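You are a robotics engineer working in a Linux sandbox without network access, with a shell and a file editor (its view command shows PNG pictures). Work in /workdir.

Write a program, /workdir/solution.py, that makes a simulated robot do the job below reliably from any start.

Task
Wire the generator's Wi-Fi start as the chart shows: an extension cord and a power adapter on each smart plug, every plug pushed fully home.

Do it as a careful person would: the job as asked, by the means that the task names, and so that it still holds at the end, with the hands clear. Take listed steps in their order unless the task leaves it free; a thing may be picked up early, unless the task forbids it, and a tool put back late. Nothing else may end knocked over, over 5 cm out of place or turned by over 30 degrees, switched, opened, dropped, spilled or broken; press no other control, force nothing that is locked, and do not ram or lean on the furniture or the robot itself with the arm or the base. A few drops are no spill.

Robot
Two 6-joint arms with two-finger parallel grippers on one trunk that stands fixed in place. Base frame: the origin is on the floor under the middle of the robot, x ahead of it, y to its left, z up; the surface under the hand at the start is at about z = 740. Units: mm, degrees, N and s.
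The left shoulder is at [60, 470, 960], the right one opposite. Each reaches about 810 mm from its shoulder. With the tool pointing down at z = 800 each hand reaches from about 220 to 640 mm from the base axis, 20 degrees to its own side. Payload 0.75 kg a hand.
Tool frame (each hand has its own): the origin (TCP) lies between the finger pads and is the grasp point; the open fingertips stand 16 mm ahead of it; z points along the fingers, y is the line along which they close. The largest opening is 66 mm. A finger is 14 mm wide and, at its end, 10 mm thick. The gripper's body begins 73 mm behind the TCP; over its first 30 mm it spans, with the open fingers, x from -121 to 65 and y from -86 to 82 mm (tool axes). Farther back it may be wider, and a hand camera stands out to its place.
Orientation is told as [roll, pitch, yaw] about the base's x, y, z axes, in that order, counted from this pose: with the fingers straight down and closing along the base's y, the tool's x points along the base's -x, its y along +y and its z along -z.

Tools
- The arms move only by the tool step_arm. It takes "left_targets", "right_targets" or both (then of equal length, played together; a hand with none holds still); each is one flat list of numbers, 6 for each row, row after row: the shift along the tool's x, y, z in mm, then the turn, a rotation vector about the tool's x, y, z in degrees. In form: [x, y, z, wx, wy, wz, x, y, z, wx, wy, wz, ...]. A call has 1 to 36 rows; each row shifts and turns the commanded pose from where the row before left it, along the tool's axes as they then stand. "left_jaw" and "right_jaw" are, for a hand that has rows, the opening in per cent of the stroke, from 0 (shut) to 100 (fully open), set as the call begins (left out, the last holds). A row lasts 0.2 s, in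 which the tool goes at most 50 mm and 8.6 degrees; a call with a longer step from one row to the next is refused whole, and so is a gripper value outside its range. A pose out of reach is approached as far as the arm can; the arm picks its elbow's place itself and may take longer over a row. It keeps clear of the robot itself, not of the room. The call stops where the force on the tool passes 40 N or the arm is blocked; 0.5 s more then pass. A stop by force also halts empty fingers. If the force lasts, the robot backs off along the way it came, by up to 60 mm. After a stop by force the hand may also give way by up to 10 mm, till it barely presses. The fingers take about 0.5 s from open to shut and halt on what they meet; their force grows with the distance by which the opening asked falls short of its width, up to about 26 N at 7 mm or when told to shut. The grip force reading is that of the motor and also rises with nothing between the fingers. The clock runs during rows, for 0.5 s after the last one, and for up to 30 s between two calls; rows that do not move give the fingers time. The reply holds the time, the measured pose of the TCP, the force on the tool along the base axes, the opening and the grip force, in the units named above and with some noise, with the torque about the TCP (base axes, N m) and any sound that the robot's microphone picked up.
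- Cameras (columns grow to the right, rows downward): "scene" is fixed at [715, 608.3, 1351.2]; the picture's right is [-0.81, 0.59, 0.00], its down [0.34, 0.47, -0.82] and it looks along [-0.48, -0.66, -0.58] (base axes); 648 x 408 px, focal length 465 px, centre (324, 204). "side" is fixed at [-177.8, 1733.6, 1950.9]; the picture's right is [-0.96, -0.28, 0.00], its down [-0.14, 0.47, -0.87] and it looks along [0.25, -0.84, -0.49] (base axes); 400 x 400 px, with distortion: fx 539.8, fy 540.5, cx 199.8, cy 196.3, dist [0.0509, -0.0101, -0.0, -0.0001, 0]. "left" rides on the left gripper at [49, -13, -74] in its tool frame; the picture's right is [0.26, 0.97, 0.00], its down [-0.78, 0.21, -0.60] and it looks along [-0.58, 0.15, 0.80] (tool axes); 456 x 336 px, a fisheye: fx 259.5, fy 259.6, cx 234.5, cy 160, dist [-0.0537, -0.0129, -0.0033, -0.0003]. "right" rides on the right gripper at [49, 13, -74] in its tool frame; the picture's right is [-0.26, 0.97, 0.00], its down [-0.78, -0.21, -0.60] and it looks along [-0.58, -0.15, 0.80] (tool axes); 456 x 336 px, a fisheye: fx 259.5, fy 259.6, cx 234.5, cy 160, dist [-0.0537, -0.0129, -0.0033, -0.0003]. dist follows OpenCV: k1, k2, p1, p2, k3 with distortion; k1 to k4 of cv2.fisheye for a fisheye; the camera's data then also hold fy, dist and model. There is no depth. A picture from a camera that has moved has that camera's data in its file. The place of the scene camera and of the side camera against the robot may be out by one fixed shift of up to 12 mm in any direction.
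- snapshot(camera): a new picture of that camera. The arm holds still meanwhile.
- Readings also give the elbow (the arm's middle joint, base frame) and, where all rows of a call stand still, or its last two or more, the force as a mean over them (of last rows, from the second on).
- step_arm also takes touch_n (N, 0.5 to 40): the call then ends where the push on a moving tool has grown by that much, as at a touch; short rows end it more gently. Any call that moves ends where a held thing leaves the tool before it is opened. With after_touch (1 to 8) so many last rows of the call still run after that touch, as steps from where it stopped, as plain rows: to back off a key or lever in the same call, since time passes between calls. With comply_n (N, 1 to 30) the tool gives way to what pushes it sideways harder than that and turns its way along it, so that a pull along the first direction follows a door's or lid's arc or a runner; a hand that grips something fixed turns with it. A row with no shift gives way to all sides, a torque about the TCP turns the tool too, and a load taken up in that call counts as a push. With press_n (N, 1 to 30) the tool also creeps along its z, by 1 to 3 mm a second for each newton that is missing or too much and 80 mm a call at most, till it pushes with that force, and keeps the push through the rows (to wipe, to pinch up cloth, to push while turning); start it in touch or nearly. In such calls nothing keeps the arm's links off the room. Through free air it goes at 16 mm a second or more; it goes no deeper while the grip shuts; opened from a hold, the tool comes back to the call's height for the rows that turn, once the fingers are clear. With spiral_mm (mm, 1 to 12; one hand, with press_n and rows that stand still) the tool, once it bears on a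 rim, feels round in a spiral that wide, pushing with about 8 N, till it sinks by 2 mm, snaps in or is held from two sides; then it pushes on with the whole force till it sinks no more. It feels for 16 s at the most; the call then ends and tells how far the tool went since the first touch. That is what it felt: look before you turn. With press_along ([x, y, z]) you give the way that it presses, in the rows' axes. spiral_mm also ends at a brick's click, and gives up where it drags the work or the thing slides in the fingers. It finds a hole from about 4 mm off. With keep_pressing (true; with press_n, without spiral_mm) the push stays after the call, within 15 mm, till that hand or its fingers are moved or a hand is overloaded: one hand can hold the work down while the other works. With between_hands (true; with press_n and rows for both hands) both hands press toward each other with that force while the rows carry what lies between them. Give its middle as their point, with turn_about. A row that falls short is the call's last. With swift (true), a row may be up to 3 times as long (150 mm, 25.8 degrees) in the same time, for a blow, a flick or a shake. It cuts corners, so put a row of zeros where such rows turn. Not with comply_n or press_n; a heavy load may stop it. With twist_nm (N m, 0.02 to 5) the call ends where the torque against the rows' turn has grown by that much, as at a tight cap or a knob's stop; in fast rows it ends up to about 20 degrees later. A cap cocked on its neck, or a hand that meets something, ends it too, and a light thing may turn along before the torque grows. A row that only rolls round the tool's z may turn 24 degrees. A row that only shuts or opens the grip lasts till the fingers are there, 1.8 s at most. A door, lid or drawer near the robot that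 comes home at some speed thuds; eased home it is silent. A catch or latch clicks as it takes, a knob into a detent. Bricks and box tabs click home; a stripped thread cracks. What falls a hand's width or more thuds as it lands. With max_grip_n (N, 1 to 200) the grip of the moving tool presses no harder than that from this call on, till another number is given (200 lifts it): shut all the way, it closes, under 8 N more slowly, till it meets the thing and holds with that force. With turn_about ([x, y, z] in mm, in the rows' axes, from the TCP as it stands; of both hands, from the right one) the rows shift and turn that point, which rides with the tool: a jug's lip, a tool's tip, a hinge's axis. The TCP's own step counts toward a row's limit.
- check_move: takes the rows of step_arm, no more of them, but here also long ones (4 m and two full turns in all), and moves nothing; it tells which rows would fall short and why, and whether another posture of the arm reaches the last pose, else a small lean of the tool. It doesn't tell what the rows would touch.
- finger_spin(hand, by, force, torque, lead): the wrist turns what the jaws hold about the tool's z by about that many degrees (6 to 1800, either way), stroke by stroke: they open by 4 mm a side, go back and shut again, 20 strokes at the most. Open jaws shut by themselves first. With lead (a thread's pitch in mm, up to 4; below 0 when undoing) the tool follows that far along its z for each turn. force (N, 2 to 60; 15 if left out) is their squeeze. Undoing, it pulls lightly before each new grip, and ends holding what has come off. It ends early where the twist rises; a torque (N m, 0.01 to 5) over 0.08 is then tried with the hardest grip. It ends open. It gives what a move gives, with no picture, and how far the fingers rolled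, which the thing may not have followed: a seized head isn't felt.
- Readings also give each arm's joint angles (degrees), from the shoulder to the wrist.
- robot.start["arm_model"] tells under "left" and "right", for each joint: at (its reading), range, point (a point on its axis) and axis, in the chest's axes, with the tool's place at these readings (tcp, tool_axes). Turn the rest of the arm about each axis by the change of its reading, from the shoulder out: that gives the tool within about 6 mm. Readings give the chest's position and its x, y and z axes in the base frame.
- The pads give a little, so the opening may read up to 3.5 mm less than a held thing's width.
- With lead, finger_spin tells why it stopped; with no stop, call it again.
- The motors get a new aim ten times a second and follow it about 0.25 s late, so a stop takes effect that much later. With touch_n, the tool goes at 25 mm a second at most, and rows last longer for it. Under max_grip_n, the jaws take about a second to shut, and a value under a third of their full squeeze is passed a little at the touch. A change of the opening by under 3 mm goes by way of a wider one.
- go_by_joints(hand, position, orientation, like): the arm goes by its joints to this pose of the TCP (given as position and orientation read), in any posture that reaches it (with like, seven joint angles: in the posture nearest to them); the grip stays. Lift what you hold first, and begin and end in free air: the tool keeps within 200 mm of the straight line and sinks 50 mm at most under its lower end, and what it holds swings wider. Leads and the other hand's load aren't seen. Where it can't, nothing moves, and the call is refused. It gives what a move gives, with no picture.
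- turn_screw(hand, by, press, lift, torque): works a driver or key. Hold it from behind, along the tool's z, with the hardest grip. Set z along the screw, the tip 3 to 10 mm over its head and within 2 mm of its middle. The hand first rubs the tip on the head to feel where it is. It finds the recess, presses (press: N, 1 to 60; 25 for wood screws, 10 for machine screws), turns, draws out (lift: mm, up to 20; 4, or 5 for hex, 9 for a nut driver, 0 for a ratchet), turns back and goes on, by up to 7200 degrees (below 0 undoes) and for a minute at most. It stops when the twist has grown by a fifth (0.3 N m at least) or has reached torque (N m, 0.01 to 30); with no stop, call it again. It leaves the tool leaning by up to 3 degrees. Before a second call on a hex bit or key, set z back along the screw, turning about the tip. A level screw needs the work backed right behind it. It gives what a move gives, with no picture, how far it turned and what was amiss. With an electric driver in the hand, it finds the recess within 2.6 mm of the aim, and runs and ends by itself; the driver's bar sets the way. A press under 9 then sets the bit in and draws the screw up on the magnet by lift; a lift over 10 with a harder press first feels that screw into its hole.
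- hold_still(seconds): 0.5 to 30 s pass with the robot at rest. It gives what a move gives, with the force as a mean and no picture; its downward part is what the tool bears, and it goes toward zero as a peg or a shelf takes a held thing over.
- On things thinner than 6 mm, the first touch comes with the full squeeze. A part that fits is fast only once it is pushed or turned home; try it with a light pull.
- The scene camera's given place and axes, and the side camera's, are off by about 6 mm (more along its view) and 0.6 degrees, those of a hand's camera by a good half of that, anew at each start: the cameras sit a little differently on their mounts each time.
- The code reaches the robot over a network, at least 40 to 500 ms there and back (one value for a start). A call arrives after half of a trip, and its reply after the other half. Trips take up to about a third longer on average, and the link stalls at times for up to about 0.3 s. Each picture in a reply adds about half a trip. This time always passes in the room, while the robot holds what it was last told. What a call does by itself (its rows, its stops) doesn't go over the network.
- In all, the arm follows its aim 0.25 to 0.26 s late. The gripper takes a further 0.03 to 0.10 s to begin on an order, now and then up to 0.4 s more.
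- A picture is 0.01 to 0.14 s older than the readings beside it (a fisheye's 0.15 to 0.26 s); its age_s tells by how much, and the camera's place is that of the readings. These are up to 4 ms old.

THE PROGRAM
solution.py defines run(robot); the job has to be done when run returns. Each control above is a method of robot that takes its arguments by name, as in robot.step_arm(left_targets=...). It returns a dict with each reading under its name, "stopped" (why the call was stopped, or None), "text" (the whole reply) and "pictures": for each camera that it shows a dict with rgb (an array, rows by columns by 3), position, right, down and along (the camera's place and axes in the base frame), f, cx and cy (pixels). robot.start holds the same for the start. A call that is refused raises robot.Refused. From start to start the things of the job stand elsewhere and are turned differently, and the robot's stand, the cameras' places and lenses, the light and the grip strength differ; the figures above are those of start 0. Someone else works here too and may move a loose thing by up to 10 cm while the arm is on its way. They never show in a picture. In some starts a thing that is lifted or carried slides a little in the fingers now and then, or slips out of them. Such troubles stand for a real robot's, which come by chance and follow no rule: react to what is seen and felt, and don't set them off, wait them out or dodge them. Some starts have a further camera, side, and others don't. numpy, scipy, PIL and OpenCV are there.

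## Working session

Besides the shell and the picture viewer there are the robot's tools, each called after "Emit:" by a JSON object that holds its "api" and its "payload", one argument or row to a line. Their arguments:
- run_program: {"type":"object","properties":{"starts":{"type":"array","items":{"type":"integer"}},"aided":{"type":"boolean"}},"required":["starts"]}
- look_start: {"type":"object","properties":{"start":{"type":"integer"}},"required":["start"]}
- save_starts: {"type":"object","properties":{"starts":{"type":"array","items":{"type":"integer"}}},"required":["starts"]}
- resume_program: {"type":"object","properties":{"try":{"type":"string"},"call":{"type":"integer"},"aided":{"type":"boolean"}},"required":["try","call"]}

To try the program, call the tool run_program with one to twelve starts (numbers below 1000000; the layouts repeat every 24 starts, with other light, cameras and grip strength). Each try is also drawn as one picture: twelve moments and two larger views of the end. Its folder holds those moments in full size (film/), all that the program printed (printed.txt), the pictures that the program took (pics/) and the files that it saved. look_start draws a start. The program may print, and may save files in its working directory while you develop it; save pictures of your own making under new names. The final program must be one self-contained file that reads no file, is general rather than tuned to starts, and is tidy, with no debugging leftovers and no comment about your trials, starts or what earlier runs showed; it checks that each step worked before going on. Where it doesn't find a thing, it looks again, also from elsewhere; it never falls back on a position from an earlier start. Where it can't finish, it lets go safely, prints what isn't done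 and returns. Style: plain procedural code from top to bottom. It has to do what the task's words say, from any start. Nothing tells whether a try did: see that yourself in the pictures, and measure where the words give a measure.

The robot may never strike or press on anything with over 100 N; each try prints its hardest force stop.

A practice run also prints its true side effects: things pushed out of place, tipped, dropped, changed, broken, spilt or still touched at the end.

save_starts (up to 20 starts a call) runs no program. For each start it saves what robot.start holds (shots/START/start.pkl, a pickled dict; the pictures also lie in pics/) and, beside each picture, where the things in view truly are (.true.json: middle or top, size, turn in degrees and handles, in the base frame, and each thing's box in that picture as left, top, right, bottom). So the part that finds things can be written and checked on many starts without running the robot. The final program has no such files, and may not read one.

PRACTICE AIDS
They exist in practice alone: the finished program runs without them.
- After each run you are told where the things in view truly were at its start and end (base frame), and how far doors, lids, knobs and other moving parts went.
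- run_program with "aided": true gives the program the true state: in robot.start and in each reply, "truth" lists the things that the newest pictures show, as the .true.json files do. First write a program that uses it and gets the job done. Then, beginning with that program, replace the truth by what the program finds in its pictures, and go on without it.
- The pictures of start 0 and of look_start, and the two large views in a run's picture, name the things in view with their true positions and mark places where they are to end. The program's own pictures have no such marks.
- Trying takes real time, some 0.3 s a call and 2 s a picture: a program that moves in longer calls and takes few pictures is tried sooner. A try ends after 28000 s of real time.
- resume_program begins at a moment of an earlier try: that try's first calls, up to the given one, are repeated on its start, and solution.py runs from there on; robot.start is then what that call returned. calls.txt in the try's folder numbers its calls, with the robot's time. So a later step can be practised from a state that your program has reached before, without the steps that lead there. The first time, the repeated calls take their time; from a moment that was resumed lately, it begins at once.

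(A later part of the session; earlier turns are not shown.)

View /workdir/v/a.png

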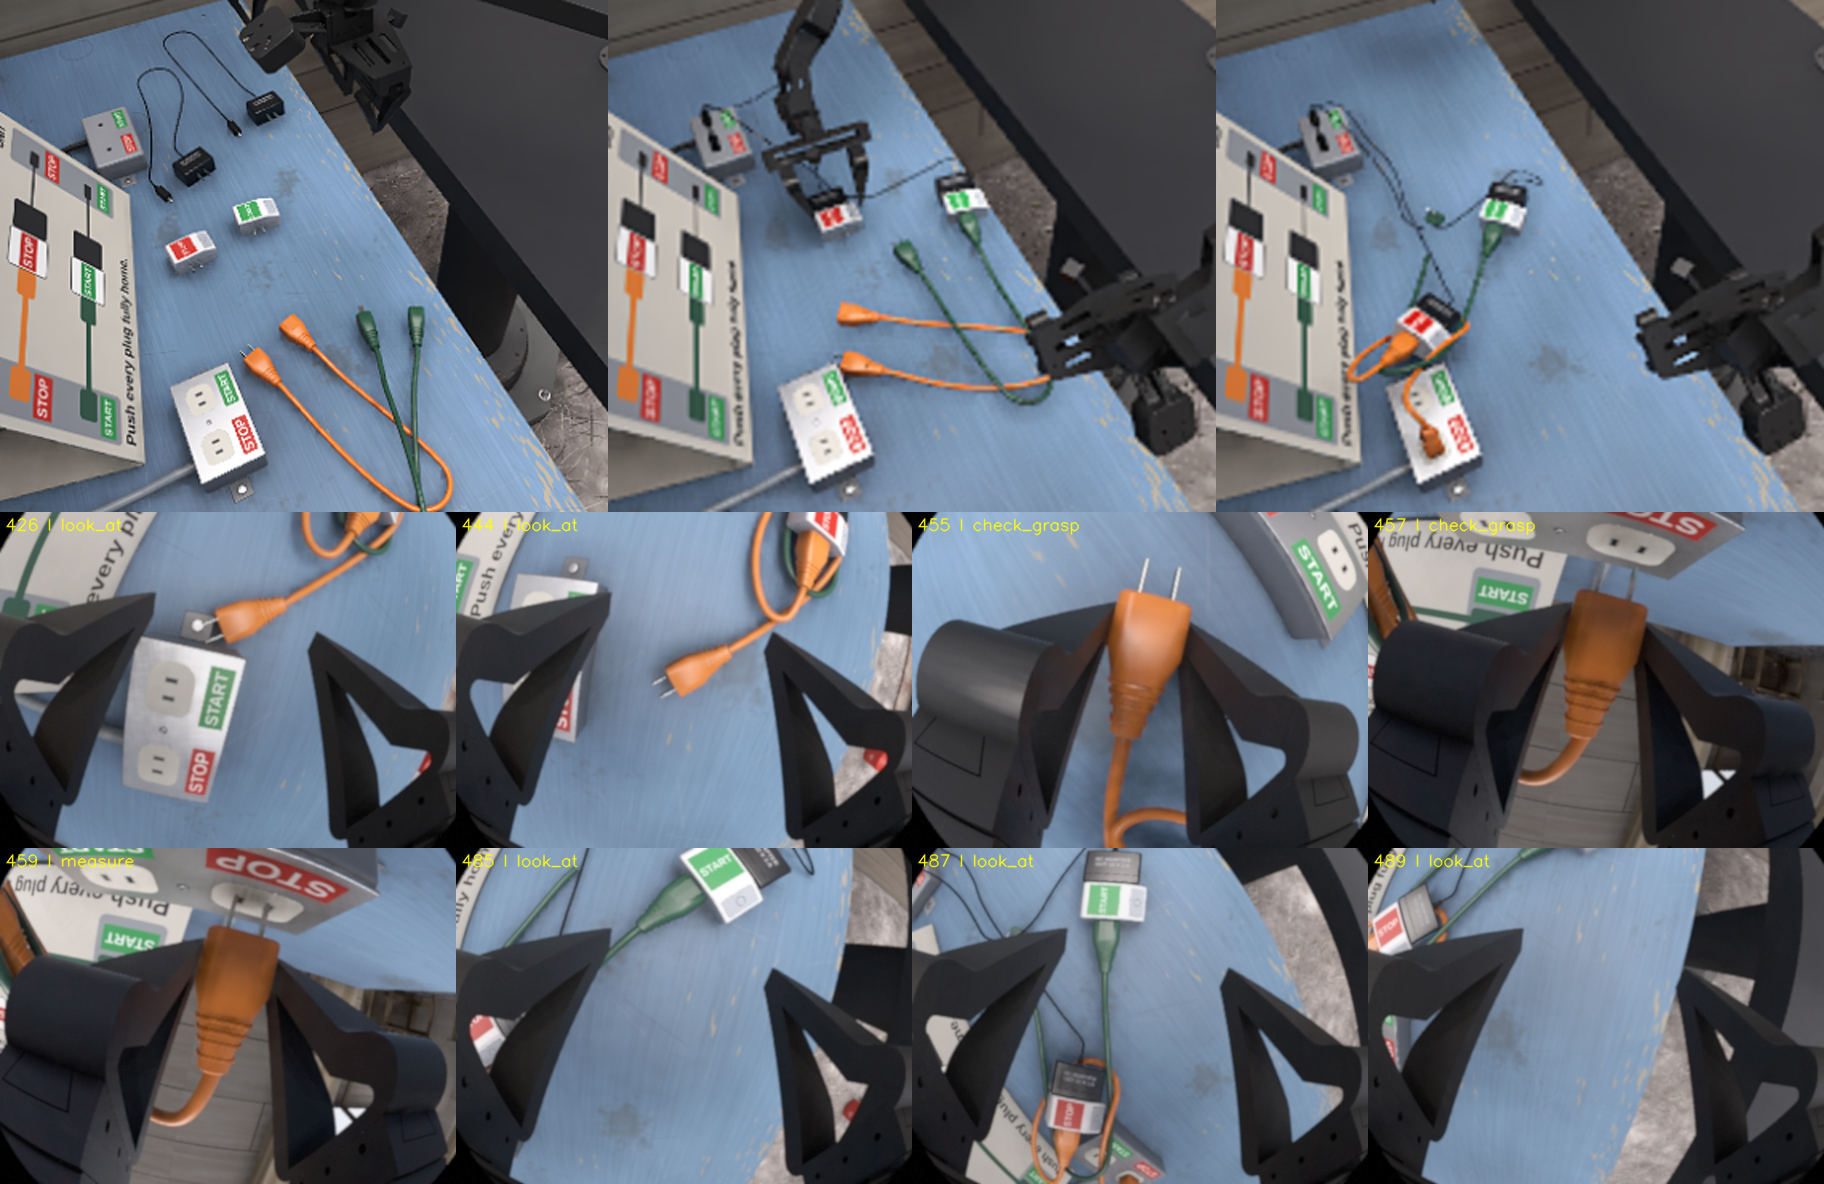

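```bash
cd /workdir && wc -l src/*.py && cat src/a_geom.py src/e_arms.py
```

```text
   60 src/a_geom.py
  140 src/b_shapes.py
  231 src/c_vision.py
  130 src/d_detect.py
  216 src/e_arms.py
  156 src/f_room.py
  227 src/g_look.py
  279 src/h_handle.py
  243 src/i_insert.py
   54 src/j_run.py
 1736 total
from collections import namedtuple
from contextlib import suppress
from functools import cache
from itertools import permutations, product

import cv2
import numpy as np
from scipy.optimize import least_squares
from scipy.spatial import ConvexHull
from scipy.spatial.transform import Rotation


# ---------------------------------------------------------------- poses

def turn(vector):
    """Rotation matrix of a rotation vector in degrees."""
    return cv2.Rodrigues(np.radians(np.array(vector, float)))[0]


def angles(R):
    """Rotation vector in degrees of a rotation matrix."""
    return Rotation.from_matrix(R[:3, :3]).as_rotvec(degrees=True)


def pose(position=(0, 0, 0), rotation=(0, 0, 0)):
    """4 x 4 pose from a position and a rotation matrix or vector."""
    T = np.eye(4)
    T[:3, :3] = rotation if np.ndim(rotation) == 2 else turn(rotation)
    T[:3, 3] = position
    return T


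def inverse(T):
    return pose(-T[:3, :3].T @ T[:3, 3], T[:3, :3].T)


def carry(T, points):
    return np.asarray(points, float) @ T[:3, :3].T + T[:3, 3]


def step(six):
    """The pose of a small shift and turn, and below its reverse."""
    return pose(six[:3], six[3:])


def offset(T):
    return np.r_[T[:3, 3], angles(T)]


def length(v):
    return float(np.linalg.norm(v))


def wrap(degrees):
    return (degrees + 180) % 360 - 180


def heading(T):
    return np.degrees(np.arctan2(T[1, 0], T[0, 0]))



# ---------------------------------------------------------------- the arms
# Joint angles and tool poses are the true ones: the readings plus the bias that the cameras reveal.

SIDE = {'left': 1., 'right': -1.}
OTHER = {'left': 'right', 'right': 'left'}
LINKS = [(2, (0, 0, 0)), (1, (60, 0, 300)), (1, (0, 0, 0)), (0, (300, 0, 0)), (1, (0, 0, 0)), (0, (200, 0, 0))]
WRIST_TO_TOOL = np.array([[0., 0, 1], [0, 1, 0], [-1, 0, 0]])
LOWEST = np.array([-170, -100, -85, -170, 8, -170.])
HIGHEST = np.array([170, 68, 85, 170, 120, 170.])
STIFFNESS = np.array([150, 300, 300, 60, 130, 12.5])  # N m a radian
FRICTION = np.array([.16, 1., .35, .1, .17, .1])  # degrees by which a joint trails its aim
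SAG = np.array([.05, -.7, .2, 0, -.1, 0])
USUAL_LEAD = np.array([SAG - FRICTION, SAG + FRICTION])  # of the aim over the joint, turning either way
LEAD_SPREAD = np.array([.8, 1.3, 1.3, 2.5, 1.3, 2])
STROKE = 66.2
ROBOT = {}
ARMS = {}
HEARD = set()


class Trouble(Exception):
    """A step went wrong and has to be tried again."""


def attempt_to(action, *arguments):
    try:
        action(*arguments)
    except Trouble as trouble:
        print(f'Trouble: {trouble}.')
        return False
    return True


def frames(hand, joints):
    """The frame of each joint and, last, of the tool."""
    result = [pose((60, 470 * SIDE[hand], 960))]
    for (axis, link), angle in zip(LINKS, joints):
        R = turn(np.eye(3)[axis] * angle)
        result.append(result[-1] @ pose(R @ link, R))
    return result[:-1] + [result[-1] @ pose(rotation=WRIST_TO_TOOL)]


def forward(hand, joints):
    return frames(hand, joints)[-1]


def solve(hand, T):
    """Joint angles for a tool pose. One out of reach gets a stretched elbow, beyond its range."""
    wrist = T[:3, 3] - 200 * T[:3, 2] - (60, 470 * SIDE[hand], 960)
    upper, bend, span = np.hypot(60, 300), np.arctan2(60, 300), length(wrist)
    shoulder = np.arccos(min((upper ** 2 + span ** 2 - 300 ** 2) / (2 * upper * span), 1))
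    elbow = np.arccos(max((upper ** 2 + 300 ** 2 - span ** 2) / (2 * upper * 300), -1))
    rise = np.arctan2(wrist[2], length(wrist[:2]))
    q = np.degrees([np.arctan2(wrist[1], wrist[0]), np.pi / 2 - rise - shoulder - bend, np.pi / 2 - elbow + bend])
    R = (turn((0, 0, q[0])) @ turn((0, q[1] + q[2], 0))).T @ T[:3, :3] @ WRIST_TO_TOOL.T
    return np.r_[q, np.degrees([np.arctan2(R[1, 0], -R[2, 0]), np.arccos(np.clip(R[0, 0], -1, 1)),
                                np.arctan2(R[0, 1], R[0, 2])])]


def solve_near(hand, T, joints):
    """The same for a pose close to a posture. Rather than swing right round, the wrist stays at its limit."""
    q = solve(hand, T)
    q[[3, 5]] = np.clip(joints + wrap(q - joints), -174, 174)[[3, 5]]
    return q


def slack(joints):
    """Degrees left to the nearest limit. A nearly stretched elbow counts as one."""
    return min((joints - LOWEST).min(), (HIGHEST - joints).min(), (joints[2] + 72) / 2.5)


def jacobian(hand, joints, point):
    """Shift (mm a radian) and turn of a point that rides with the tool, for each joint, in base axes."""
    chain = frames(hand, joints)
    axes = np.array([T[:3, axis] for T, (axis, _) in zip(chain, LINKS)])
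    return np.c_[np.cross(axes, point - np.array([T[:3, 3] for T in chain[:-1]])), axes].T


def leaning(position, direction, tilt):
    """A tool pose with the fingers leaning toward a direction. A positive tilt puts the camera on top."""
    return pose(position, turn((0, 0, direction + 180)) @ turn((0, tilt, 0)) @ np.diag([-1., 1, -1]))


def raised(T, height):
    return pose((0, 0, height)) @ T


def read_joints(hand):
    reply = ROBOT['reply']
    R = Rotation.from_euler('xyz', reply[hand + '_orientation'], degrees=True).as_matrix()
    return solve(hand, pose(reply[hand + '_position'], R @ np.diag([-1., 1, -1])))


def joints_now(hand):
    return read_joints(hand) + ARMS[hand]['bias']


def tool_now(hand):
    return forward(hand, joints_now(hand))


def opening_now(hand):
    return ROBOT['reply'][hand + '_opening']


def force_now(hand):
    return np.array(ROBOT['reply'][hand + '_force'])


def aim_for(hand, joints, way=0):
    """The aim that leaves the joints at these angles when each comes from the given way (-1 to 1)."""
    low, high = ARMS[hand]['lead']
    return joints - ARMS[hand]['bias'] + (low + high) / 2 + (high - low) / 2 * way


def divide(hand, waypoints, pace):
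    """Joint angles along the waypoints in steps of at most pace mm, and a turn to match."""
    path = []
    for a, b in zip(waypoints, waypoints[1:]):
        poses = [forward(hand, a + (b - a) * t) for t in np.linspace(0, 1, 9)]
        steps = np.array([offset(inverse(p) @ q) for p, q in zip(poses, poses[1:])]) * 8
        count = int(max(np.linalg.norm(steps[:, :3], axis=1).max() / pace, abs(b - a).max() / 12,
                        np.linalg.norm(steps[:, 3:], axis=1).max() / min(7, pace / 2))) + 1
        path += [a + (b - a) * (k + 1) / count for k in range(count)]
    return path


def listen(reply):
    """A plug snaps as it goes home, and pops as it is pulled out."""
    HEARD.update(sound for sound in ('snap', 'pop') if sound in str(reply.get('heard')))
    return reply


def drive(aims, pace=35, rest=2, **options):
    """Takes one or both arms through lists of aims."""
    paths = {hand: divide(hand, [ARMS[hand]['aim']] + list(aims[hand]), pace) for hand in aims}
    count = max(map(len, paths.values())) + rest
    for first in range(0, count, 36):
        parts = {hand: (path + path[-1:] * count)[first:min(first + 36, count)] for hand, path in paths.items()}
        for hand, part in parts.items():
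            poses = [forward(hand, q) for q in [ARMS[hand]['aim']] + part]
            options[hand + '_targets'] = [float(v) for a, b in zip(poses, poses[1:]) for v in offset(inverse(a) @ b)]
        try:
            reply = ROBOT['reply'] = listen(ROBOT['robot'].step_arm(**options))
        except ROBOT['robot'].Refused as refusal:
            raise Trouble(f'a move was refused ({refusal})')
        failure = reply['stopped'] or 'out of reach' in reply['text'] and 'the arm fell short'
        for hand, part in parts.items():
            ARMS[hand]['aim'] = read_joints(hand) if failure else part[-1]
        if failure:
            raise Trouble(failure)


def jaw(hand, opening):
    return {hand + '_jaw': float(np.clip(100 * opening / STROKE, 0, 100))}


def grip(hand, opening):
    drive({hand: [ARMS[hand]['aim']]}, rest=4, **jaw(hand, opening))


def learn_lead(hand, way, gain):
    """Notes how far the joints that have just turned the given way trail their aims."""
    arm = ARMS[hand]
    miss = np.clip(arm['aim'] - aim_for(hand, joints_now(hand), way), -1, 1)
    arm['lead'] = np.clip(arm['lead'] + gain * miss * np.where([way < 0, way > 0], 1, .5),
                          USUAL_LEAD - LEAD_SPREAD, USUAL_LEAD + LEAD_SPREAD)


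def follow(hand, waypoints, pace=35, **options):
    """Goes through lists of joint angles in free air."""
    changes = np.diff([joints_now(hand)] + list(waypoints), axis=0)
    drive({hand: [aim_for(hand, q, np.clip(change / .05, -1, 1)) for q, change in zip(waypoints, changes)]},
          pace, **options)


def line(hand, start, end):
    """Joint angles along a straight line between two tool poses."""
    change = offset(inverse(start) @ end)
    count = int(length(change[:3]) / 20 + length(change[3:]) / 10) + 1
    path = [solve(hand, start)]
    for k in range(count):
        path.append(solve_near(hand, start @ step(change * (k + 1) / count), path[-1]))
    return path[1:]


def go_straight(hand, T, pace=15, **options):
    follow(hand, line(hand, tool_now(hand), T), pace, **options)


def run_up(hand, T, direction, attempt):
    """Comes to a pose with every joint turning the way it will go on along a direction, so friction is repeatable."""
    q = solve_near(hand, T, joints_now(hand))
    rate = solve_near(hand, pose(direction) @ T, q) - q
    way = np.where(rate < 0, -1., 1.)
    back = way * np.maximum(5 * abs(rate), (.3, .3, .3, .8, .5, .8))
    drive({hand: [aim_for(hand, q - back, -way)] * 2 + [aim_for(hand, q - back * t, way) for t in (1, .7, .4, .15, 0)]},
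          pace=12)
    learn_lead(hand, way, max(.9 / (1 + .6 * attempt), .3))


def onward(hand, T):
    """The aims that continue a run-up to a pose."""
    return [ARMS[hand]['aim'] + q - joints_now(hand) for q in line(hand, tool_now(hand), T)]


def give(hand, point, force):
    """How far the joints' aims must lead to push with a force (N) at a point."""
    return np.degrees(jacobian(hand, joints_now(hand), point)[:3].T @ force / 1000 / STIFFNESS)


def relax(hands):
    """Lets the arms stay where they are without pushing."""
    drive({hand: [aim_for(hand, joints_now(hand))] for hand in hands}, pace=4)
```

```bash
cd /workdir && cat src/h_handle.py
```

```text
# ---------------------------------------------------------------- picking up and putting down

# The fingers lean toward the thing's x axis turned by facing and swing; the pads meet it at point, where it is
# width across; the fingertips stay above the bench by clear.
Grasp = namedtuple('Grasp', 'point width facing swing tilt clear cost')
PADS = {'cord': ((-14, 0), 26.6, 2.), 'barrel': ((-12, 0), 12.6, 1.5),
        'smart plug': ((-18.5, 5.1), 61.7, 3.), 'adapter': ((-18, 0), 55.4, 3.)}


def working_grasps(name, facing=0):
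    """The grasps that leave a thing's mating face free and in the camera's sight."""
    point, width, clear = PADS[family(name)]
    swings = {'barrel': (0, 5, -5, 10, -10), 'cord': (0, 4, -4)}.get(family(name), (0,))
    return [Grasp(point, width, facing, swing, tilt, clear, abs(swing) * width / 300 + cost)
            for tilt, cost in {35: 0, 32: .15, 39: .15, 43: .4, 29.5: .45}.items() for swing in swings]


def carrying_grasps(name):
    """The grasps that serve just to move a thing: also by its tail or cord, or across its faces beside the prongs."""
    point, width, clear = PADS[family(name)]
    holds = [(point, width, 0, clear, 0)] + {
        'cord': [((-40, 0), 17, 0, 3, .3), ((-75, 0), 8, 0, 1.5, .8), ((-105, 0), 8, 0, 1.5, 1)], 'barrel': [],
        'smart plug': [((-18.5, 22), 37.1, 90, 9, .1), ((-18.5, -19), 37.1, 90, 9, .2)],
        'adapter': [((-18, y), 35.9, 90, 9, .2) for y in (-20, 20)]}[family(name)]
    return [Grasp(point, width, facing + flip, swing, tilt, clear, cost + abs(tilt) / 150 + abs(swing) / 40)
            for point, width, facing, clear, cost in holds if not facing or len(members(name)) == 1 for flip in (0, 180)
            for swing in ((0, 12, -12) if width < 40 else (0,)) for tilt in (0, 12, -12, 24, -24, 35, -35, -43, -50)]


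def grasp_opening(grasp):
    spare = 20 if grasp.facing % 180 else max(10.5, -.3 * grasp.point[0])
    return min(round(grasp.width + spare + abs(grasp.swing) / 4), STROKE)


def grasp_pose(name, T, grasp):
    """The tool's pose for a grasp on a thing that lies at T."""
    up = T[:3, 2] * np.sign(T[2, 2]) if family(name) in ('smart plug', 'adapter') else np.array((0, 0, 1.))
    side = np.cross(up, T[:3, 0]) / length(np.cross(up, T[:3, 0]))
    frame = pose(carry(T, (*grasp.point, 0)), np.c_[T[:3, 0], side, np.cross(T[:3, 0], side)])
    tilt = np.radians(grasp.tilt)
    reach = (SHAPES[kind_of(name)]['rest'] - grasp.clear - 7 * abs(np.sin(tilt))) / np.cos(tilt)
    return frame @ leaning((0, 0, 0), grasp.facing + grasp.swing, grasp.tilt) @ pose((0, 0, reach - 16))


def downward(T):
    """The way to come down to a grasp so that the camera keeps the thing in sight."""
    way = T[:3, :3] @ (-.574, 0, .819) - (0, 0, 1)
    return way / length(way)


def hovering(T, height):
    return pose(height * downward(T) / downward(T)[2]) @ T


def grasp_ease(hand, name, T, grasp, room):
    goal = grasp_pose(name, T, grasp)
    return ease(hand, [goal, hovering(goal, 25), hovering(goal, 50)], hand_points(grasp_opening(grasp)), room, floor=-6)


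def best_grasps(hands, name, grasps, room, least):
    """The hands and grasps that can take a thing where it lies with the least ease given, the best first."""
    rated = [(grasp_ease(hand, name, PLACES[name], grasp, room), hand, grasp) for hand in hands for grasp in grasps]
    return [choice[1:] for choice in sorted(rated, key=lambda choice: choice[2].cost - choice[0]) if choice[0] > least]


def places_near(name, T, turns):
    """Flat poses for a thing round about a pose, each with how far off it is, the nearest first."""
    shifts = np.arange(-200, 201, 20)
    shape = SHAPES[kind_of(name)]
    centre = middle(shape, np.eye(4)) * (1, 1, 0)
    x, y, _ = carry(T, centre)
    for way, dx, dy, yaw in sorted((np.hypot(dx, dy) + abs(yaw), dx, dy, yaw)
                                   for dx, dy, yaw in product(shifts, shifts, turns)):
        place = pose((x + dx, y + dy, BENCH + shape['rest']), (0, 0, heading(T) + yaw)) @ pose(-centre)
        if 265 < x + dx < 580 and -420 < y + dy < 330 and tethered(name, place):
            yield way, place


def graspable(hand, name, grasps):
    """A test of places: could the hand take the thing there, even if its cord springs it round a little?"""
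    room = obstacles([name])
    springs = [(0, .6)] + [(yaw, 0) for yaw in (12, -12) if family(name) == 'cord']
    return lambda T: any(all(grasp_ease(hand, name, T @ pose(rotation=(0, 0, yaw)), grasp, room) > least
                             for yaw, least in springs) for grasp in grasps)


def free_place(hand, name, grasp, suits):
    """The nearest place that passes a test, where a hand can lay a thing clear of others."""
    room, body = obstacles([name]), load_points(name)
    start = solve(hand, grasp_pose(name, PLACES[name], grasp))
    corded = any(family(other) == 'cord' for other, _ in members(name))
    turns = (0, 15, -15, 30, -30) + (() if corded else (60, -60, 90, -90, 135, -135, 180))
    best, least = None, np.inf
    for way, T in places_near(name, PLACES[name], turns):
        if way > least:
            break
        gap = clearance(carry(T, body), room)
        cost = way + 4 * max(30 - gap, 0)
        if (gap > 8 and cost < least and suits(T) and grasp_ease(hand, name, T, grasp, room) > .15
                and abs(solve(hand, grasp_pose(name, T, grasp)) - start).max() < 200):
            best, least = T, cost
    return best


def sight(hand, name, radius, least):
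    """Looks at a thing from close by and notes where it lies."""
    view, shape = look(hand), shape_of(name)
    round_shape = family(name) in ('cord', 'barrel')
    turns = [(roll, 0, yaw) for yaw in ((-8, 0, 8) if radius > 10 else (0,))
             for roll in ((0, 90) if family(name) == 'cord' and radius > 10 else (0,))]
    found = refine(view, shape, PLACES[name], radius, (6, 6, 3, 8 if round_shape else 2, 3, 6), turns)
    if found['match'] < (least if colour_share(view, shape, found['T']) > .5 else .75):
        raise Trouble(f'the {name} is not where it was')
    note_place(name, grounded(shape, found))


def take(hand, name, grasp, working):
    """Comes down on a thing, guided by the camera, shuts the fingers and lifts it."""
    def goal():
        return grasp_pose(name, PLACES[name], grasp)

    over = 2 * SHAPES[kind_of(name)]['rest'] - grasp.clear + 4
    room_to_err = np.clip((grasp_opening(grasp) - grasp.width) / 6, .8, 2)
    travel(hand, hovering(goal(), over + 30), **jaw(hand, grasp_opening(grasp)))
    sight(hand, name, 30, .55 if working else .4)
    for attempt in range(8):
        run_up(hand, hovering(goal(), over), downward(goal()), attempt)
        sight(hand, name, 6, .55 if working else .4)
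        miss = offset(inverse(hovering(goal(), over)) @ tool_now(hand))
        if abs(miss[1]) < room_to_err and length(miss[:3]) < 3 and length(miss[3:]) < 3:
            break
    else:
        raise Trouble(f'the hand does not settle over the {name}')
    for _ in range(2):
        drive({hand: onward(hand, goal())}, pace=8)
        if tool_now(hand)[2, 3] < goal()[2, 3] + 2.5 or force_now(hand)[2] > 7:
            break
    tips = carry(tool_now(hand), [(0, side * (opening_now(hand) / 2 + 2), 16) for side in (1, -1)])
    if length(tool_now(hand)[:3, 3] - goal()[:3, 3]) < 13:
        grip(hand, 0)
    if length(tool_now(hand)[:3, 3] - goal()[:3, 3]) > 6.5 or opening_now(hand) > grasp.width + (2 if working else 10):
        SNAGS.extend(tips)
        raise Trouble(f'something is in the way at the {name}')
    flat = pose((0, 0, 0), (0 if PLACES[name][2, 2] > 0 or family(name) != 'smart plug' else 180, 0, 0))
    inside = inverse(grasp_pose(name, flat, grasp._replace(swing=0))) @ flat
    if family(name) == 'cord' and working and 18 < opening_now(hand) < 23:
        inside = inside @ pose(rotation=(90, 0, 0))
    elif opening_now(hand) < grasp.width - (4 if working else grasp.width / 2):
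        raise Trouble(f'the fingers did not shut squarely on the {name}')
    ARMS[hand].update(holds=name, grasp=inside, hold=grasp._replace(swing=0))
    go_straight(hand, hovering(tool_now(hand), 30))


def held_pose(hand):
    return tool_now(hand) @ ARMS[hand]['grasp']


def held_shape(hand, host=None):
    """The shape of what a hand holds. Over a box its prongs look dark instead of bright."""
    shape = shape_of(ARMS[hand]['holds'])
    return {**shape, 'solids': [(solid, 'black' if mix == 'white' and host in FIXTURES else mix)
                                for solid, mix in shape['solids']]}


def check_grasp(hand, host=None):
    """Measures how the thing sits in the fingers, and that it still sits well.
    At the host it has been measured before, and is taken to have shifted only if that clearly fits better."""
    arm, view, shape = ARMS[hand], look(hand), held_shape(hand, host)
    found = refine(view, shape, held_pose(hand), 16, (4, 4, 4, 2, 2, 2))
    if host:
        steady = refine(view, shape, held_pose(hand), 0, (2, 2, 1, 1, 1, 1))
        found = steady if steady['match'] > found['match'] - .08 else found
    if found['match'] < (.3 if host else .5):
        raise Trouble(f'the {arm["holds"]} is not seen in the fingers')
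    arm['grasp'] = arm['mount'] @ found['T']
    pads = carry(inverse(arm['grasp']), (0, 0, 8))
    lean = np.degrees(np.arcsin(abs(arm['grasp'][2, 0])))
    if abs(pads[0] - arm['hold'].point[0]) > 7 or length(pads[1:] - (arm['hold'].point[1], 0)) > 9 or not 25 < lean < 52:
        raise Trouble(f'the {arm["holds"]} has shifted in the fingers')


def let_go(hand):
    """Opens the fingers and draws the hand back."""
    arm = ARMS[hand]
    if arm['holds'] and arm['holds'] not in SEATS:
        note_place(arm['holds'], held_pose(hand))
    arm['holds'] = None
    grip(hand, opening_now(hand) + 12)
    T = tool_now(hand)
    go_straight(hand, raised(T @ pose((0, 0, -25)), 25))


def put_down(hand, T):
    arm = ARMS[hand]
    goal = grasp_pose(arm['holds'], T, arm['hold'])
    travel(hand, hovering(goal, 25), pace=25)
    go_straight(hand, goal, pace=8)
    let_go(hand)


def lay_down(hand):
    """Puts what the hand holds on the nearest free place; a smart plug where it can be taken for its next joint."""
    name, grasp = ARMS[hand]['holds'], ARMS[hand]['hold']
    note_place(name, held_pose(hand))
    joined = [family(other) for other, _ in members(name)]
    tests = [lambda T: True]
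    if joined[0] == 'smart plug' and len(joined) < 3:
        taker, facing = ('right', 0) if 'adapter' in joined else ('left', 180)
        tests.insert(0, graspable(taker, name, working_grasps(name, facing)[:1]))
    for suits in tests:
        place = free_place(hand, name, grasp, suits)
        if place is not None:
            return put_down(hand, place)
    raise Trouble(f'there is no room for the {name}')


def fetch(movers, name, suits, slack_mm, seen_by=None):
    """Moves a thing, with one of the given hands, to a place that passes a test; tells whether it could."""
    for mover, grasp in best_grasps(movers, name, carrying_grasps(name), obstacles([name], shrink=slack_mm), 0)[:12:2]:
        place = free_place(mover, name, grasp, suits)
        if place is not None:
            park(OTHER[mover])
            if mover != seen_by:
                find(mover, name)
            take(mover, name, grasp, False)
            put_down(mover, place)
            if mover != seen_by:
                park(mover)
            return True
    return False


def hand_over(hand, name):
    """If this hand cannot even lift a thing, has the other lay it where it can."""
    grasps = carrying_grasps(name)
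    plain = [grasp for grasp in grasps if grasp.tilt in (0, 35) and grasp.cost < .25]
    return (not best_grasps([hand], name, grasps, obstacles([name], shrink=8), 0)
            and fetch([OTHER[hand]], name, graspable(hand, name, plain), 8))


def make_way(name):
    """Moves aside a loose neighbour that keeps the hands from a thing; tells whether it could."""
    others = [other for other in PLACES if ' ' in other and other != name and other not in SEATS]
    for other in sorted(others, key=lambda other: length(PLACES[other][:3, 3] - PLACES[name][:3, 3]))[:3]:
        solid = np.array([walls(carry(T, bounds(kind_of(member)))) for member, T in members(other)])
        for _, grasp in best_grasps(SIDE, name, carrying_grasps(name), obstacles([name, other], shrink=1), 0)[:1]:
            needed = carry(grasp_pose(name, PLACES[name], grasp), hand_points(grasp_opening(grasp)))

            def aside(T):
                return clearance(carry(inverse(T), needed), solid) > 15

            if not aside(PLACES[other]) and fetch(SIDE, other, aside, 8):
                return True
    return False


def within_reach(hand, name, facing=0):
    """Finds a thing and, if need be, moves it until a working grasp is possible; returns that grasp."""
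    grasps = working_grasps(name, facing)
    busy = [other for other in SIDE if ARMS[other]['holds']]
    for _ in range(6):
        find(hand, name)
        for slack_mm, least in ((0, .15), (8, 0)):
            choices = best_grasps([hand], name, grasps, obstacles([name], busy, slack_mm), least)
            if choices:
                return choices[0][1]
            if not busy and fetch(SIDE, name, graspable(hand, name, grasps[:1]), slack_mm, hand):
                break
        else:
            if busy or not (hand_over(hand, name) or make_way(name)):
                break
    raise Trouble(f'the {name} is out of reach')


def pick(hand, name, facing=0):
    take(hand, name, within_reach(hand, name, facing), True)
    check_grasp(hand)
```

```bash
cd /workdir && cat src/i_insert.py src/j_run.py
```

```text
# ---------------------------------------------------------------- plugging in
# A seat is the held thing's pose in its host's axes once it is home. The host is a box, or is held by the other hand.
# The link is the host's pose as the cameras measured it, in the axes of the hand that holds it or else of the base.

def holders(host):
    return [hand for hand in SIDE if ARMS[hand]['holds'] == host]


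def anchor(host):
    return next((tool_now(hand) for hand in holders(host)), np.eye(4))


def prong_length(hand):
    return max(solid[:, 0].max() for solid, _ in SHAPES[kind_of(ARMS[hand]['holds'])]['solids'])


def prong_tips(hand, home):
    """How deep the prongs are in, and how far off the middle."""
    return carry(inverse(home) @ held_pose(hand), (prong_length(hand), 0, 0))


def backed_off(hand, home, gap):
    """The tool's pose with the held thing this far short of home."""
    return home @ pose((-gap, 0, 0)) @ inverse(ARMS[hand]['grasp'])


def measure(hand, host, link, unsure=False):
    """Looks at the held thing and its host together; renews the grasps and returns the link."""
    hands = [hand] + holders(host)
    views = [look(looker) for looker in hands]
    shapes = [held_shape(hand, host), shape_of(host)]
    if host in FIXTURES:
        outside = max(carry(inverse(link), held_pose(hand)[:3, 3])[2], .5)
        shapes[0]['solids'] = [(np.minimum(solid, (outside, 99, 99)), mix) for solid, mix in shapes[0]['solids']]
    priors = ([inverse(held_pose(hand)) @ anchor(host) @ link]
              + [inverse(ARMS[looker]['mount']) @ ARMS[looker]['grasp'] for looker in hands])
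    starts = [pose((shift, 0, 0)) @ priors[0] for shift in ((0, -4, 4) if unsure else (0,))]
    if unsure and host in FIXTURES:
        found = refine(views[0], shapes[1], link, 28, (4, 4, 4, 2, 2, 2), covering=covers(shapes[0], priors[1]))
        starts = [inverse(priors[1]) @ found['T']]
    spreads = [(4, 3, 3, 1.5, 1.5, 1.5)] + [(1, 1, .3, .3, .3, .3) if host in FIXTURES else (1, 1, 1, 2, 2, 2)] * len(hands)
    poses, matches = max((fit_pair(views, shapes, [start] + priors[1:], priors, spreads) for start in starts),
                         key=lambda result: sum(result[1][1::2]))
    for looker, T in zip(hands, poses[1:]):
        ARMS[looker]['grasp'] = ARMS[looker]['mount'] @ T
    link = inverse(anchor(host)) @ held_pose(hand) @ poses[0]
    astray = any(length(link[:3, 3] - ARMS[holder]['grasp'][:3, 3]) > 10 for holder in holders(host))
    if astray or min(matches[::2]) < .3 or max(matches[1::2]) < .35:
        raise Trouble(f'the {ARMS[hand]["holds"]} is not seen at the {host}')
    return link


def enter(hand, host, seat, link):
    """Lines the prongs up before their holes and slips them in with little force.
    Prongs that miss skid over the face, so the next try starts from the other side of the holes."""
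    spots_to_try = [(0, 0), (0, 0), (0, 0), (0, .9), (0, -.9), (.7, .3), (-.7, .3), (0, 1.8), (0, -1.8),
                    (.7, -.7), (-.7, -.7), (0, 2.7), (0, -2.7)]
    skids, aside = [], np.array((0, .6 * (host in FIXTURES)))
    for attempt in range(45):
        home = anchor(host) @ link @ seat @ pose((0, *aside))
        run_up(hand, backed_off(hand, home, prong_length(hand) + (1.8 if attempt else 3.5)), home[:3, 0], attempt)
        link = measure(hand, host, link)
        home = anchor(host) @ link @ seat
        depth, *start = prong_tips(hand, home)
        if length(start - aside) > 1 or length(angles(inverse(home) @ held_pose(hand))) > 3:
            continue
        for way, force in ((2 - depth, 5), (2, 0)):
            aims = onward(hand, pose(home[:3, 0] * way) @ tool_now(hand))
            drive({hand: aims + [aims[-1] + give(hand, home[:3, 3], force * home[:3, 0])]}, pace=1.5)
            link = measure(hand, host, link)
            depth, *end = prong_tips(hand, anchor(host) @ link @ seat)
            if depth > 1.9:
                return link
            if depth < .6:
                break
        go_straight(hand, pose(-4 * home[:3, 0]) @ tool_now(hand), pace=4)
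        skids.append(np.subtract(end, start))
        if len(skids) == len(spots_to_try):
            break
        aside = np.clip(spots_to_try[len(skids)] - np.mean(skids, axis=0) * (.5, .9)[len(skids) % 2], -3.5, 3.5)
    raise Trouble(f'the {ARMS[hand]["holds"]} does not enter the {host}')


def push(hand, host, seat, link, most):
    """Pushes along the prongs, harder step by step, until they snap home."""
    braced = {holder: joints_now(holder) for holder in holders(host)}
    for force in (6, *range(12, most + 1, 3)):
        home = anchor(host) @ link @ seat
        way, point = home[:3, 0], home[:3, 3]
        gap = prong_length(hand) - prong_tips(hand, home)[0]
        if 'snap' in HEARD or gap < -4 or max(length(force_now(either)) for either in SIDE) > 33:
            break
        goal = backed_off(hand, home, gap - 1)
        q = solve(hand, goal)
        aims = {holder: [aim_for(holder, joints) + give(holder, point, -force * way)]
                for holder, joints in braced.items()}
        aims[hand] = [aim_for(hand, q, np.clip((solve(hand, pose(way) @ goal) - q) / .03, -1, 1))
                      + give(hand, point, force * way)]
        drive(aims, pace=2.5)


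def push_home(hand, host, seat, link):
    """Pushes until the held thing is heard or seen to be home, easing off and lining it up anew in between."""
    name = ARMS[hand]['holds']
    LOOSE.add(name)
    gaps = []
    for most in (30, 42, 48, 48):
        attempt_to(push, hand, host, seat, link, most)
        attempt_to(relax, [hand] + holders(host))
        if 'snap' not in HEARD:
            with suppress(Trouble):
                link = measure(hand, host, link)
                gaps.append(prong_length(hand) - prong_tips(hand, anchor(host) @ link @ seat)[0])
        if 'snap' in HEARD or len(gaps) > 2 and max(gaps[-2:]) < 1.3:
            LOOSE.discard(name)
            return


def insert(hand, host, seat):
    """From just before its host, puts the held thing in."""
    for holder in [hand] + holders(host):
        check_grasp(holder, host)
    link = next((ARMS[holder]['grasp'] for holder in holders(host)), PLACES[host])
    go_straight(hand, backed_off(hand, anchor(host) @ link @ seat, prong_length(hand) + 9))
    HEARD.discard('snap')
    push_home(hand, host, seat, enter(hand, host, seat, measure(hand, host, link, True)))


def box_seat(hand, box, label):
    """Of the ways in which the held thing fits a box's socket, the one that the hand takes most freely."""
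    room, points = obstacles(), hand_points(round(opening_now(hand)) + 12)
    rolls = range(0, 360, 15 if box == 'relay' else 180)
    seats = [pose((0, SOCKET_GAP * (1 if label == 'STOP' else -1), 0), turn((0, 0, roll)) @ turn((0, 90, 0)))
             for roll in rolls]

    def freedom(seat):
        poses = [backed_off(hand, PLACES[box] @ seat, gap) for gap in (9, 45)]
        return ease(hand, poses, points, room) + min(slack(solve(hand, T)) for T in poses) / 100

    seat = max(seats, key=freedom)
    if freedom(seat) < 0:
        raise Trouble(f'the hand cannot reach {label} on the {box}')
    return seat


def leave_in_box(hand, box, seat):
    arm = ARMS[hand]
    SEATS[arm['holds']] = box, seat
    RELEASES[arm['holds']] = tool_now(hand), {key: arm[key] for key in ('holds', 'grasp', 'hold')}
    note_place(box, PLACES[box])
    let_go(hand)


def plug_into_box(name, box, label):
    hand = FIXTURES[box]
    park(OTHER[hand])
    pick(hand, name)
    seat = box_seat(hand, box, label)
    travel(hand, backed_off(hand, PLACES[box] @ seat, 40), pace=25)
    insert(hand, box, seat)
    leave_in_box(hand, box, seat)


def check_plug(name):
    """Takes hold of a plug in a box again, and pushes it home if it has come up. If it is gone, so is its seat."""
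    (box, seat), (T, holding) = SEATS[name], RELEASES[name]
    hand = FIXTURES[box]
    park(OTHER[hand])
    travel(hand, T @ pose((0, 0, -45)), **jaw(hand, holding['hold'].width + 16))
    go_straight(hand, T, pace=8)
    grip(hand, 0)
    del SEATS[name]
    if opening_now(hand) < holding['hold'].width * .6:
        raise Trouble(f'the {name} has come out of the {box}')
    ARMS[hand].update(holding)
    HEARD.discard('snap')
    link, depth = held_pose(hand) @ inverse(seat), 0
    with suppress(Trouble):
        check_grasp(hand, box)
        link = measure(hand, box, PLACES[box], True)
        depth = prong_tips(hand, link @ seat)[0]
    if name in LOOSE or depth < prong_length(hand) - 1:
        push_home(hand, box, seat, link)
    leave_in_box(hand, box, seat)


def meeting(host, seat):
    """The seat, or its upside down twin, and the tools' poses for joining what the hands hold.
    They meet low and close to where the host lay, so that a cord keeps its shape."""
    def tools(place, roll, seat):
        T = place @ pose(rotation=(roll, 0, 0))
        return {'left': T @ inverse(ARMS['left']['grasp'] @ seat), 'right': T @ inverse(ARMS['right']['grasp'])}

    roll, seat = min(product(range(0, 360, 45), (seat, seat @ pose(rotation=(180, 0, 0)))),
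                     key=lambda choice: max(T[2, 2] for T in tools(np.eye(4), *choice).values()))
    room, points = obstacles(), {hand: laden_points(hand) for hand in SIDE}
    near = PLACES[host] @ seat @ pose((-35, 0, 0))
    shifts = range(-180, 181, 30)
    places = sorted(product(shifts, shifts, (0, 20, 40, 70, 100), range(54, 127, 12)),
                    key=lambda place: length((place[0], place[1], 2 * place[2], 2.5 * (place[3] - heading(near)))))
    for least in (.7, .1):
        for x, y, z, yaw in places:
            poses = tools(pose((near[0, 3] + x, near[1, 3] + y, BENCH + 50 + z), (0, 0, yaw)), roll, seat)
            away = pose(turn((0, 0, yaw)) @ (-40, 0, 0)) @ poses['right']
            if (tethered(ARMS['right']['holds'], poses['right'] @ ARMS['right']['grasp'])
                    and ease('right', [poses['right'], away], points['right'], room, 10) > least
                    and ease('left', [poses['left']], points['left'], room, 10) > least):
                return seat, poses['left'], away
    raise Trouble('the hands have no room to meet')


def stand_by(other):
    """Lifts the right hand just clear of where the left has to go. Farther back it would run over its lead."""
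    x, y, _ = tool_now('right')[:3, 3]
    edge = carry(other, hand_points(STROKE))[:, 1].min()
    travel('right', leaning((np.clip(x, 330, 500), min(y, edge - 90), BENCH + 80), 90, 35), pace=25)


def join(host, facing, name, seat):
    """Plugs a thing, with the right hand, into a host in the left, and lays both down by the smart plug."""
    park('right')
    grasp = within_reach('left', host, facing)
    park('left')
    pick('right', name)
    stand_by(grasp_pose(host, PLACES[host], grasp))
    pick('left', host, facing)
    seat, left, right = meeting(host, seat)
    travel('left', left, pace=25)
    relax(['left'])
    travel('right', right, pace=25)
    insert('right', host, seat)
    if family(host) == 'smart plug':
        keeper, SEATS[name] = 'left', (host, seat)
    else:
        keeper, SEATS[host] = 'right', (name, inverse(seat))
    let_go(OTHER[keeper])
    if keeper == 'right':
        plug = host.replace('socket', 'plug')
        glance('left', plug, PLACES[plug][:3, 3], distance=230)
    park(OTHER[keeper])
    lay_down(keeper)


# ---------------------------------------------------------------- the job

ROUNDS = 2


def free_hand(hand):
    """Draws a hand back, lays down what it still holds and takes it clear."""
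    if ARMS[hand]['holds'] in set(PLACES) - set(SEATS) and opening_now(hand) > 6:
        go_straight(hand, pose(-25 * held_pose(hand)[:3, 0]) @ tool_now(hand))
        lay_down(hand)
    elif ARMS[hand]['holds'] or tool_now(hand)[2, 3] < BENCH + 80:
        let_go(hand)
    park(hand)


def recover():
    attempt_to(relax, SIDE)
    for hand in ('right', 'left'):
        if not any(attempt_to(free_hand, hand) for _ in range(3)):
            attempt_to(let_go, hand)


def check_plugs():
    """Goes over the loose plugs in the boxes; over all of them if one was heard to come out."""
    doubtful = [name for name in RELEASES if name in SEATS and (name in LOOSE or 'pop' in HEARD)]
    HEARD.discard('pop')
    for name in doubtful:
        if not attempt_to(check_plug, name):
            recover()


def run(robot):
    if not survey(begin(robot)):
        print('Nothing is wired: not all parts were found.')
        return
    jobs = {f'{label} barrel': (plug_into_box, f'{label} barrel', 'relay', label) for label in ('START', 'STOP')}
    chains = [('START', 'green', 'green smart plug'), ('STOP', 'orange', 'red smart plug')]
    for label, colour, smart in chains:
        jobs[f'{label} adapter'] = (join, smart, 180, f'{label} adapter', pose((-37.1, 0, 0)))
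        jobs[f'{colour} socket'] = (join, f'{colour} socket', 0, smart, pose(rotation=(0, 0, 180)))
    for label, colour, _ in chains[::-1]:
        jobs[f'{colour} plug'] = (plug_into_box, f'{colour} plug', 'outlet', label)
    for _ in range(ROUNDS):
        for name, (job, *arguments) in jobs.items():
            SNAGS.clear()
            for _ in range(3):
                if name not in SEATS and not attempt_to(job, *arguments):
                    recover()
        check_plugs()
    recover()
    missing = [name for name in jobs if name not in SEATS or (LOOSE & {name, SEATS[name][0]})]
    print('Not plugged in: ' + ', '.join(missing) + '.' if missing else 'Everything is plugged in.')
```

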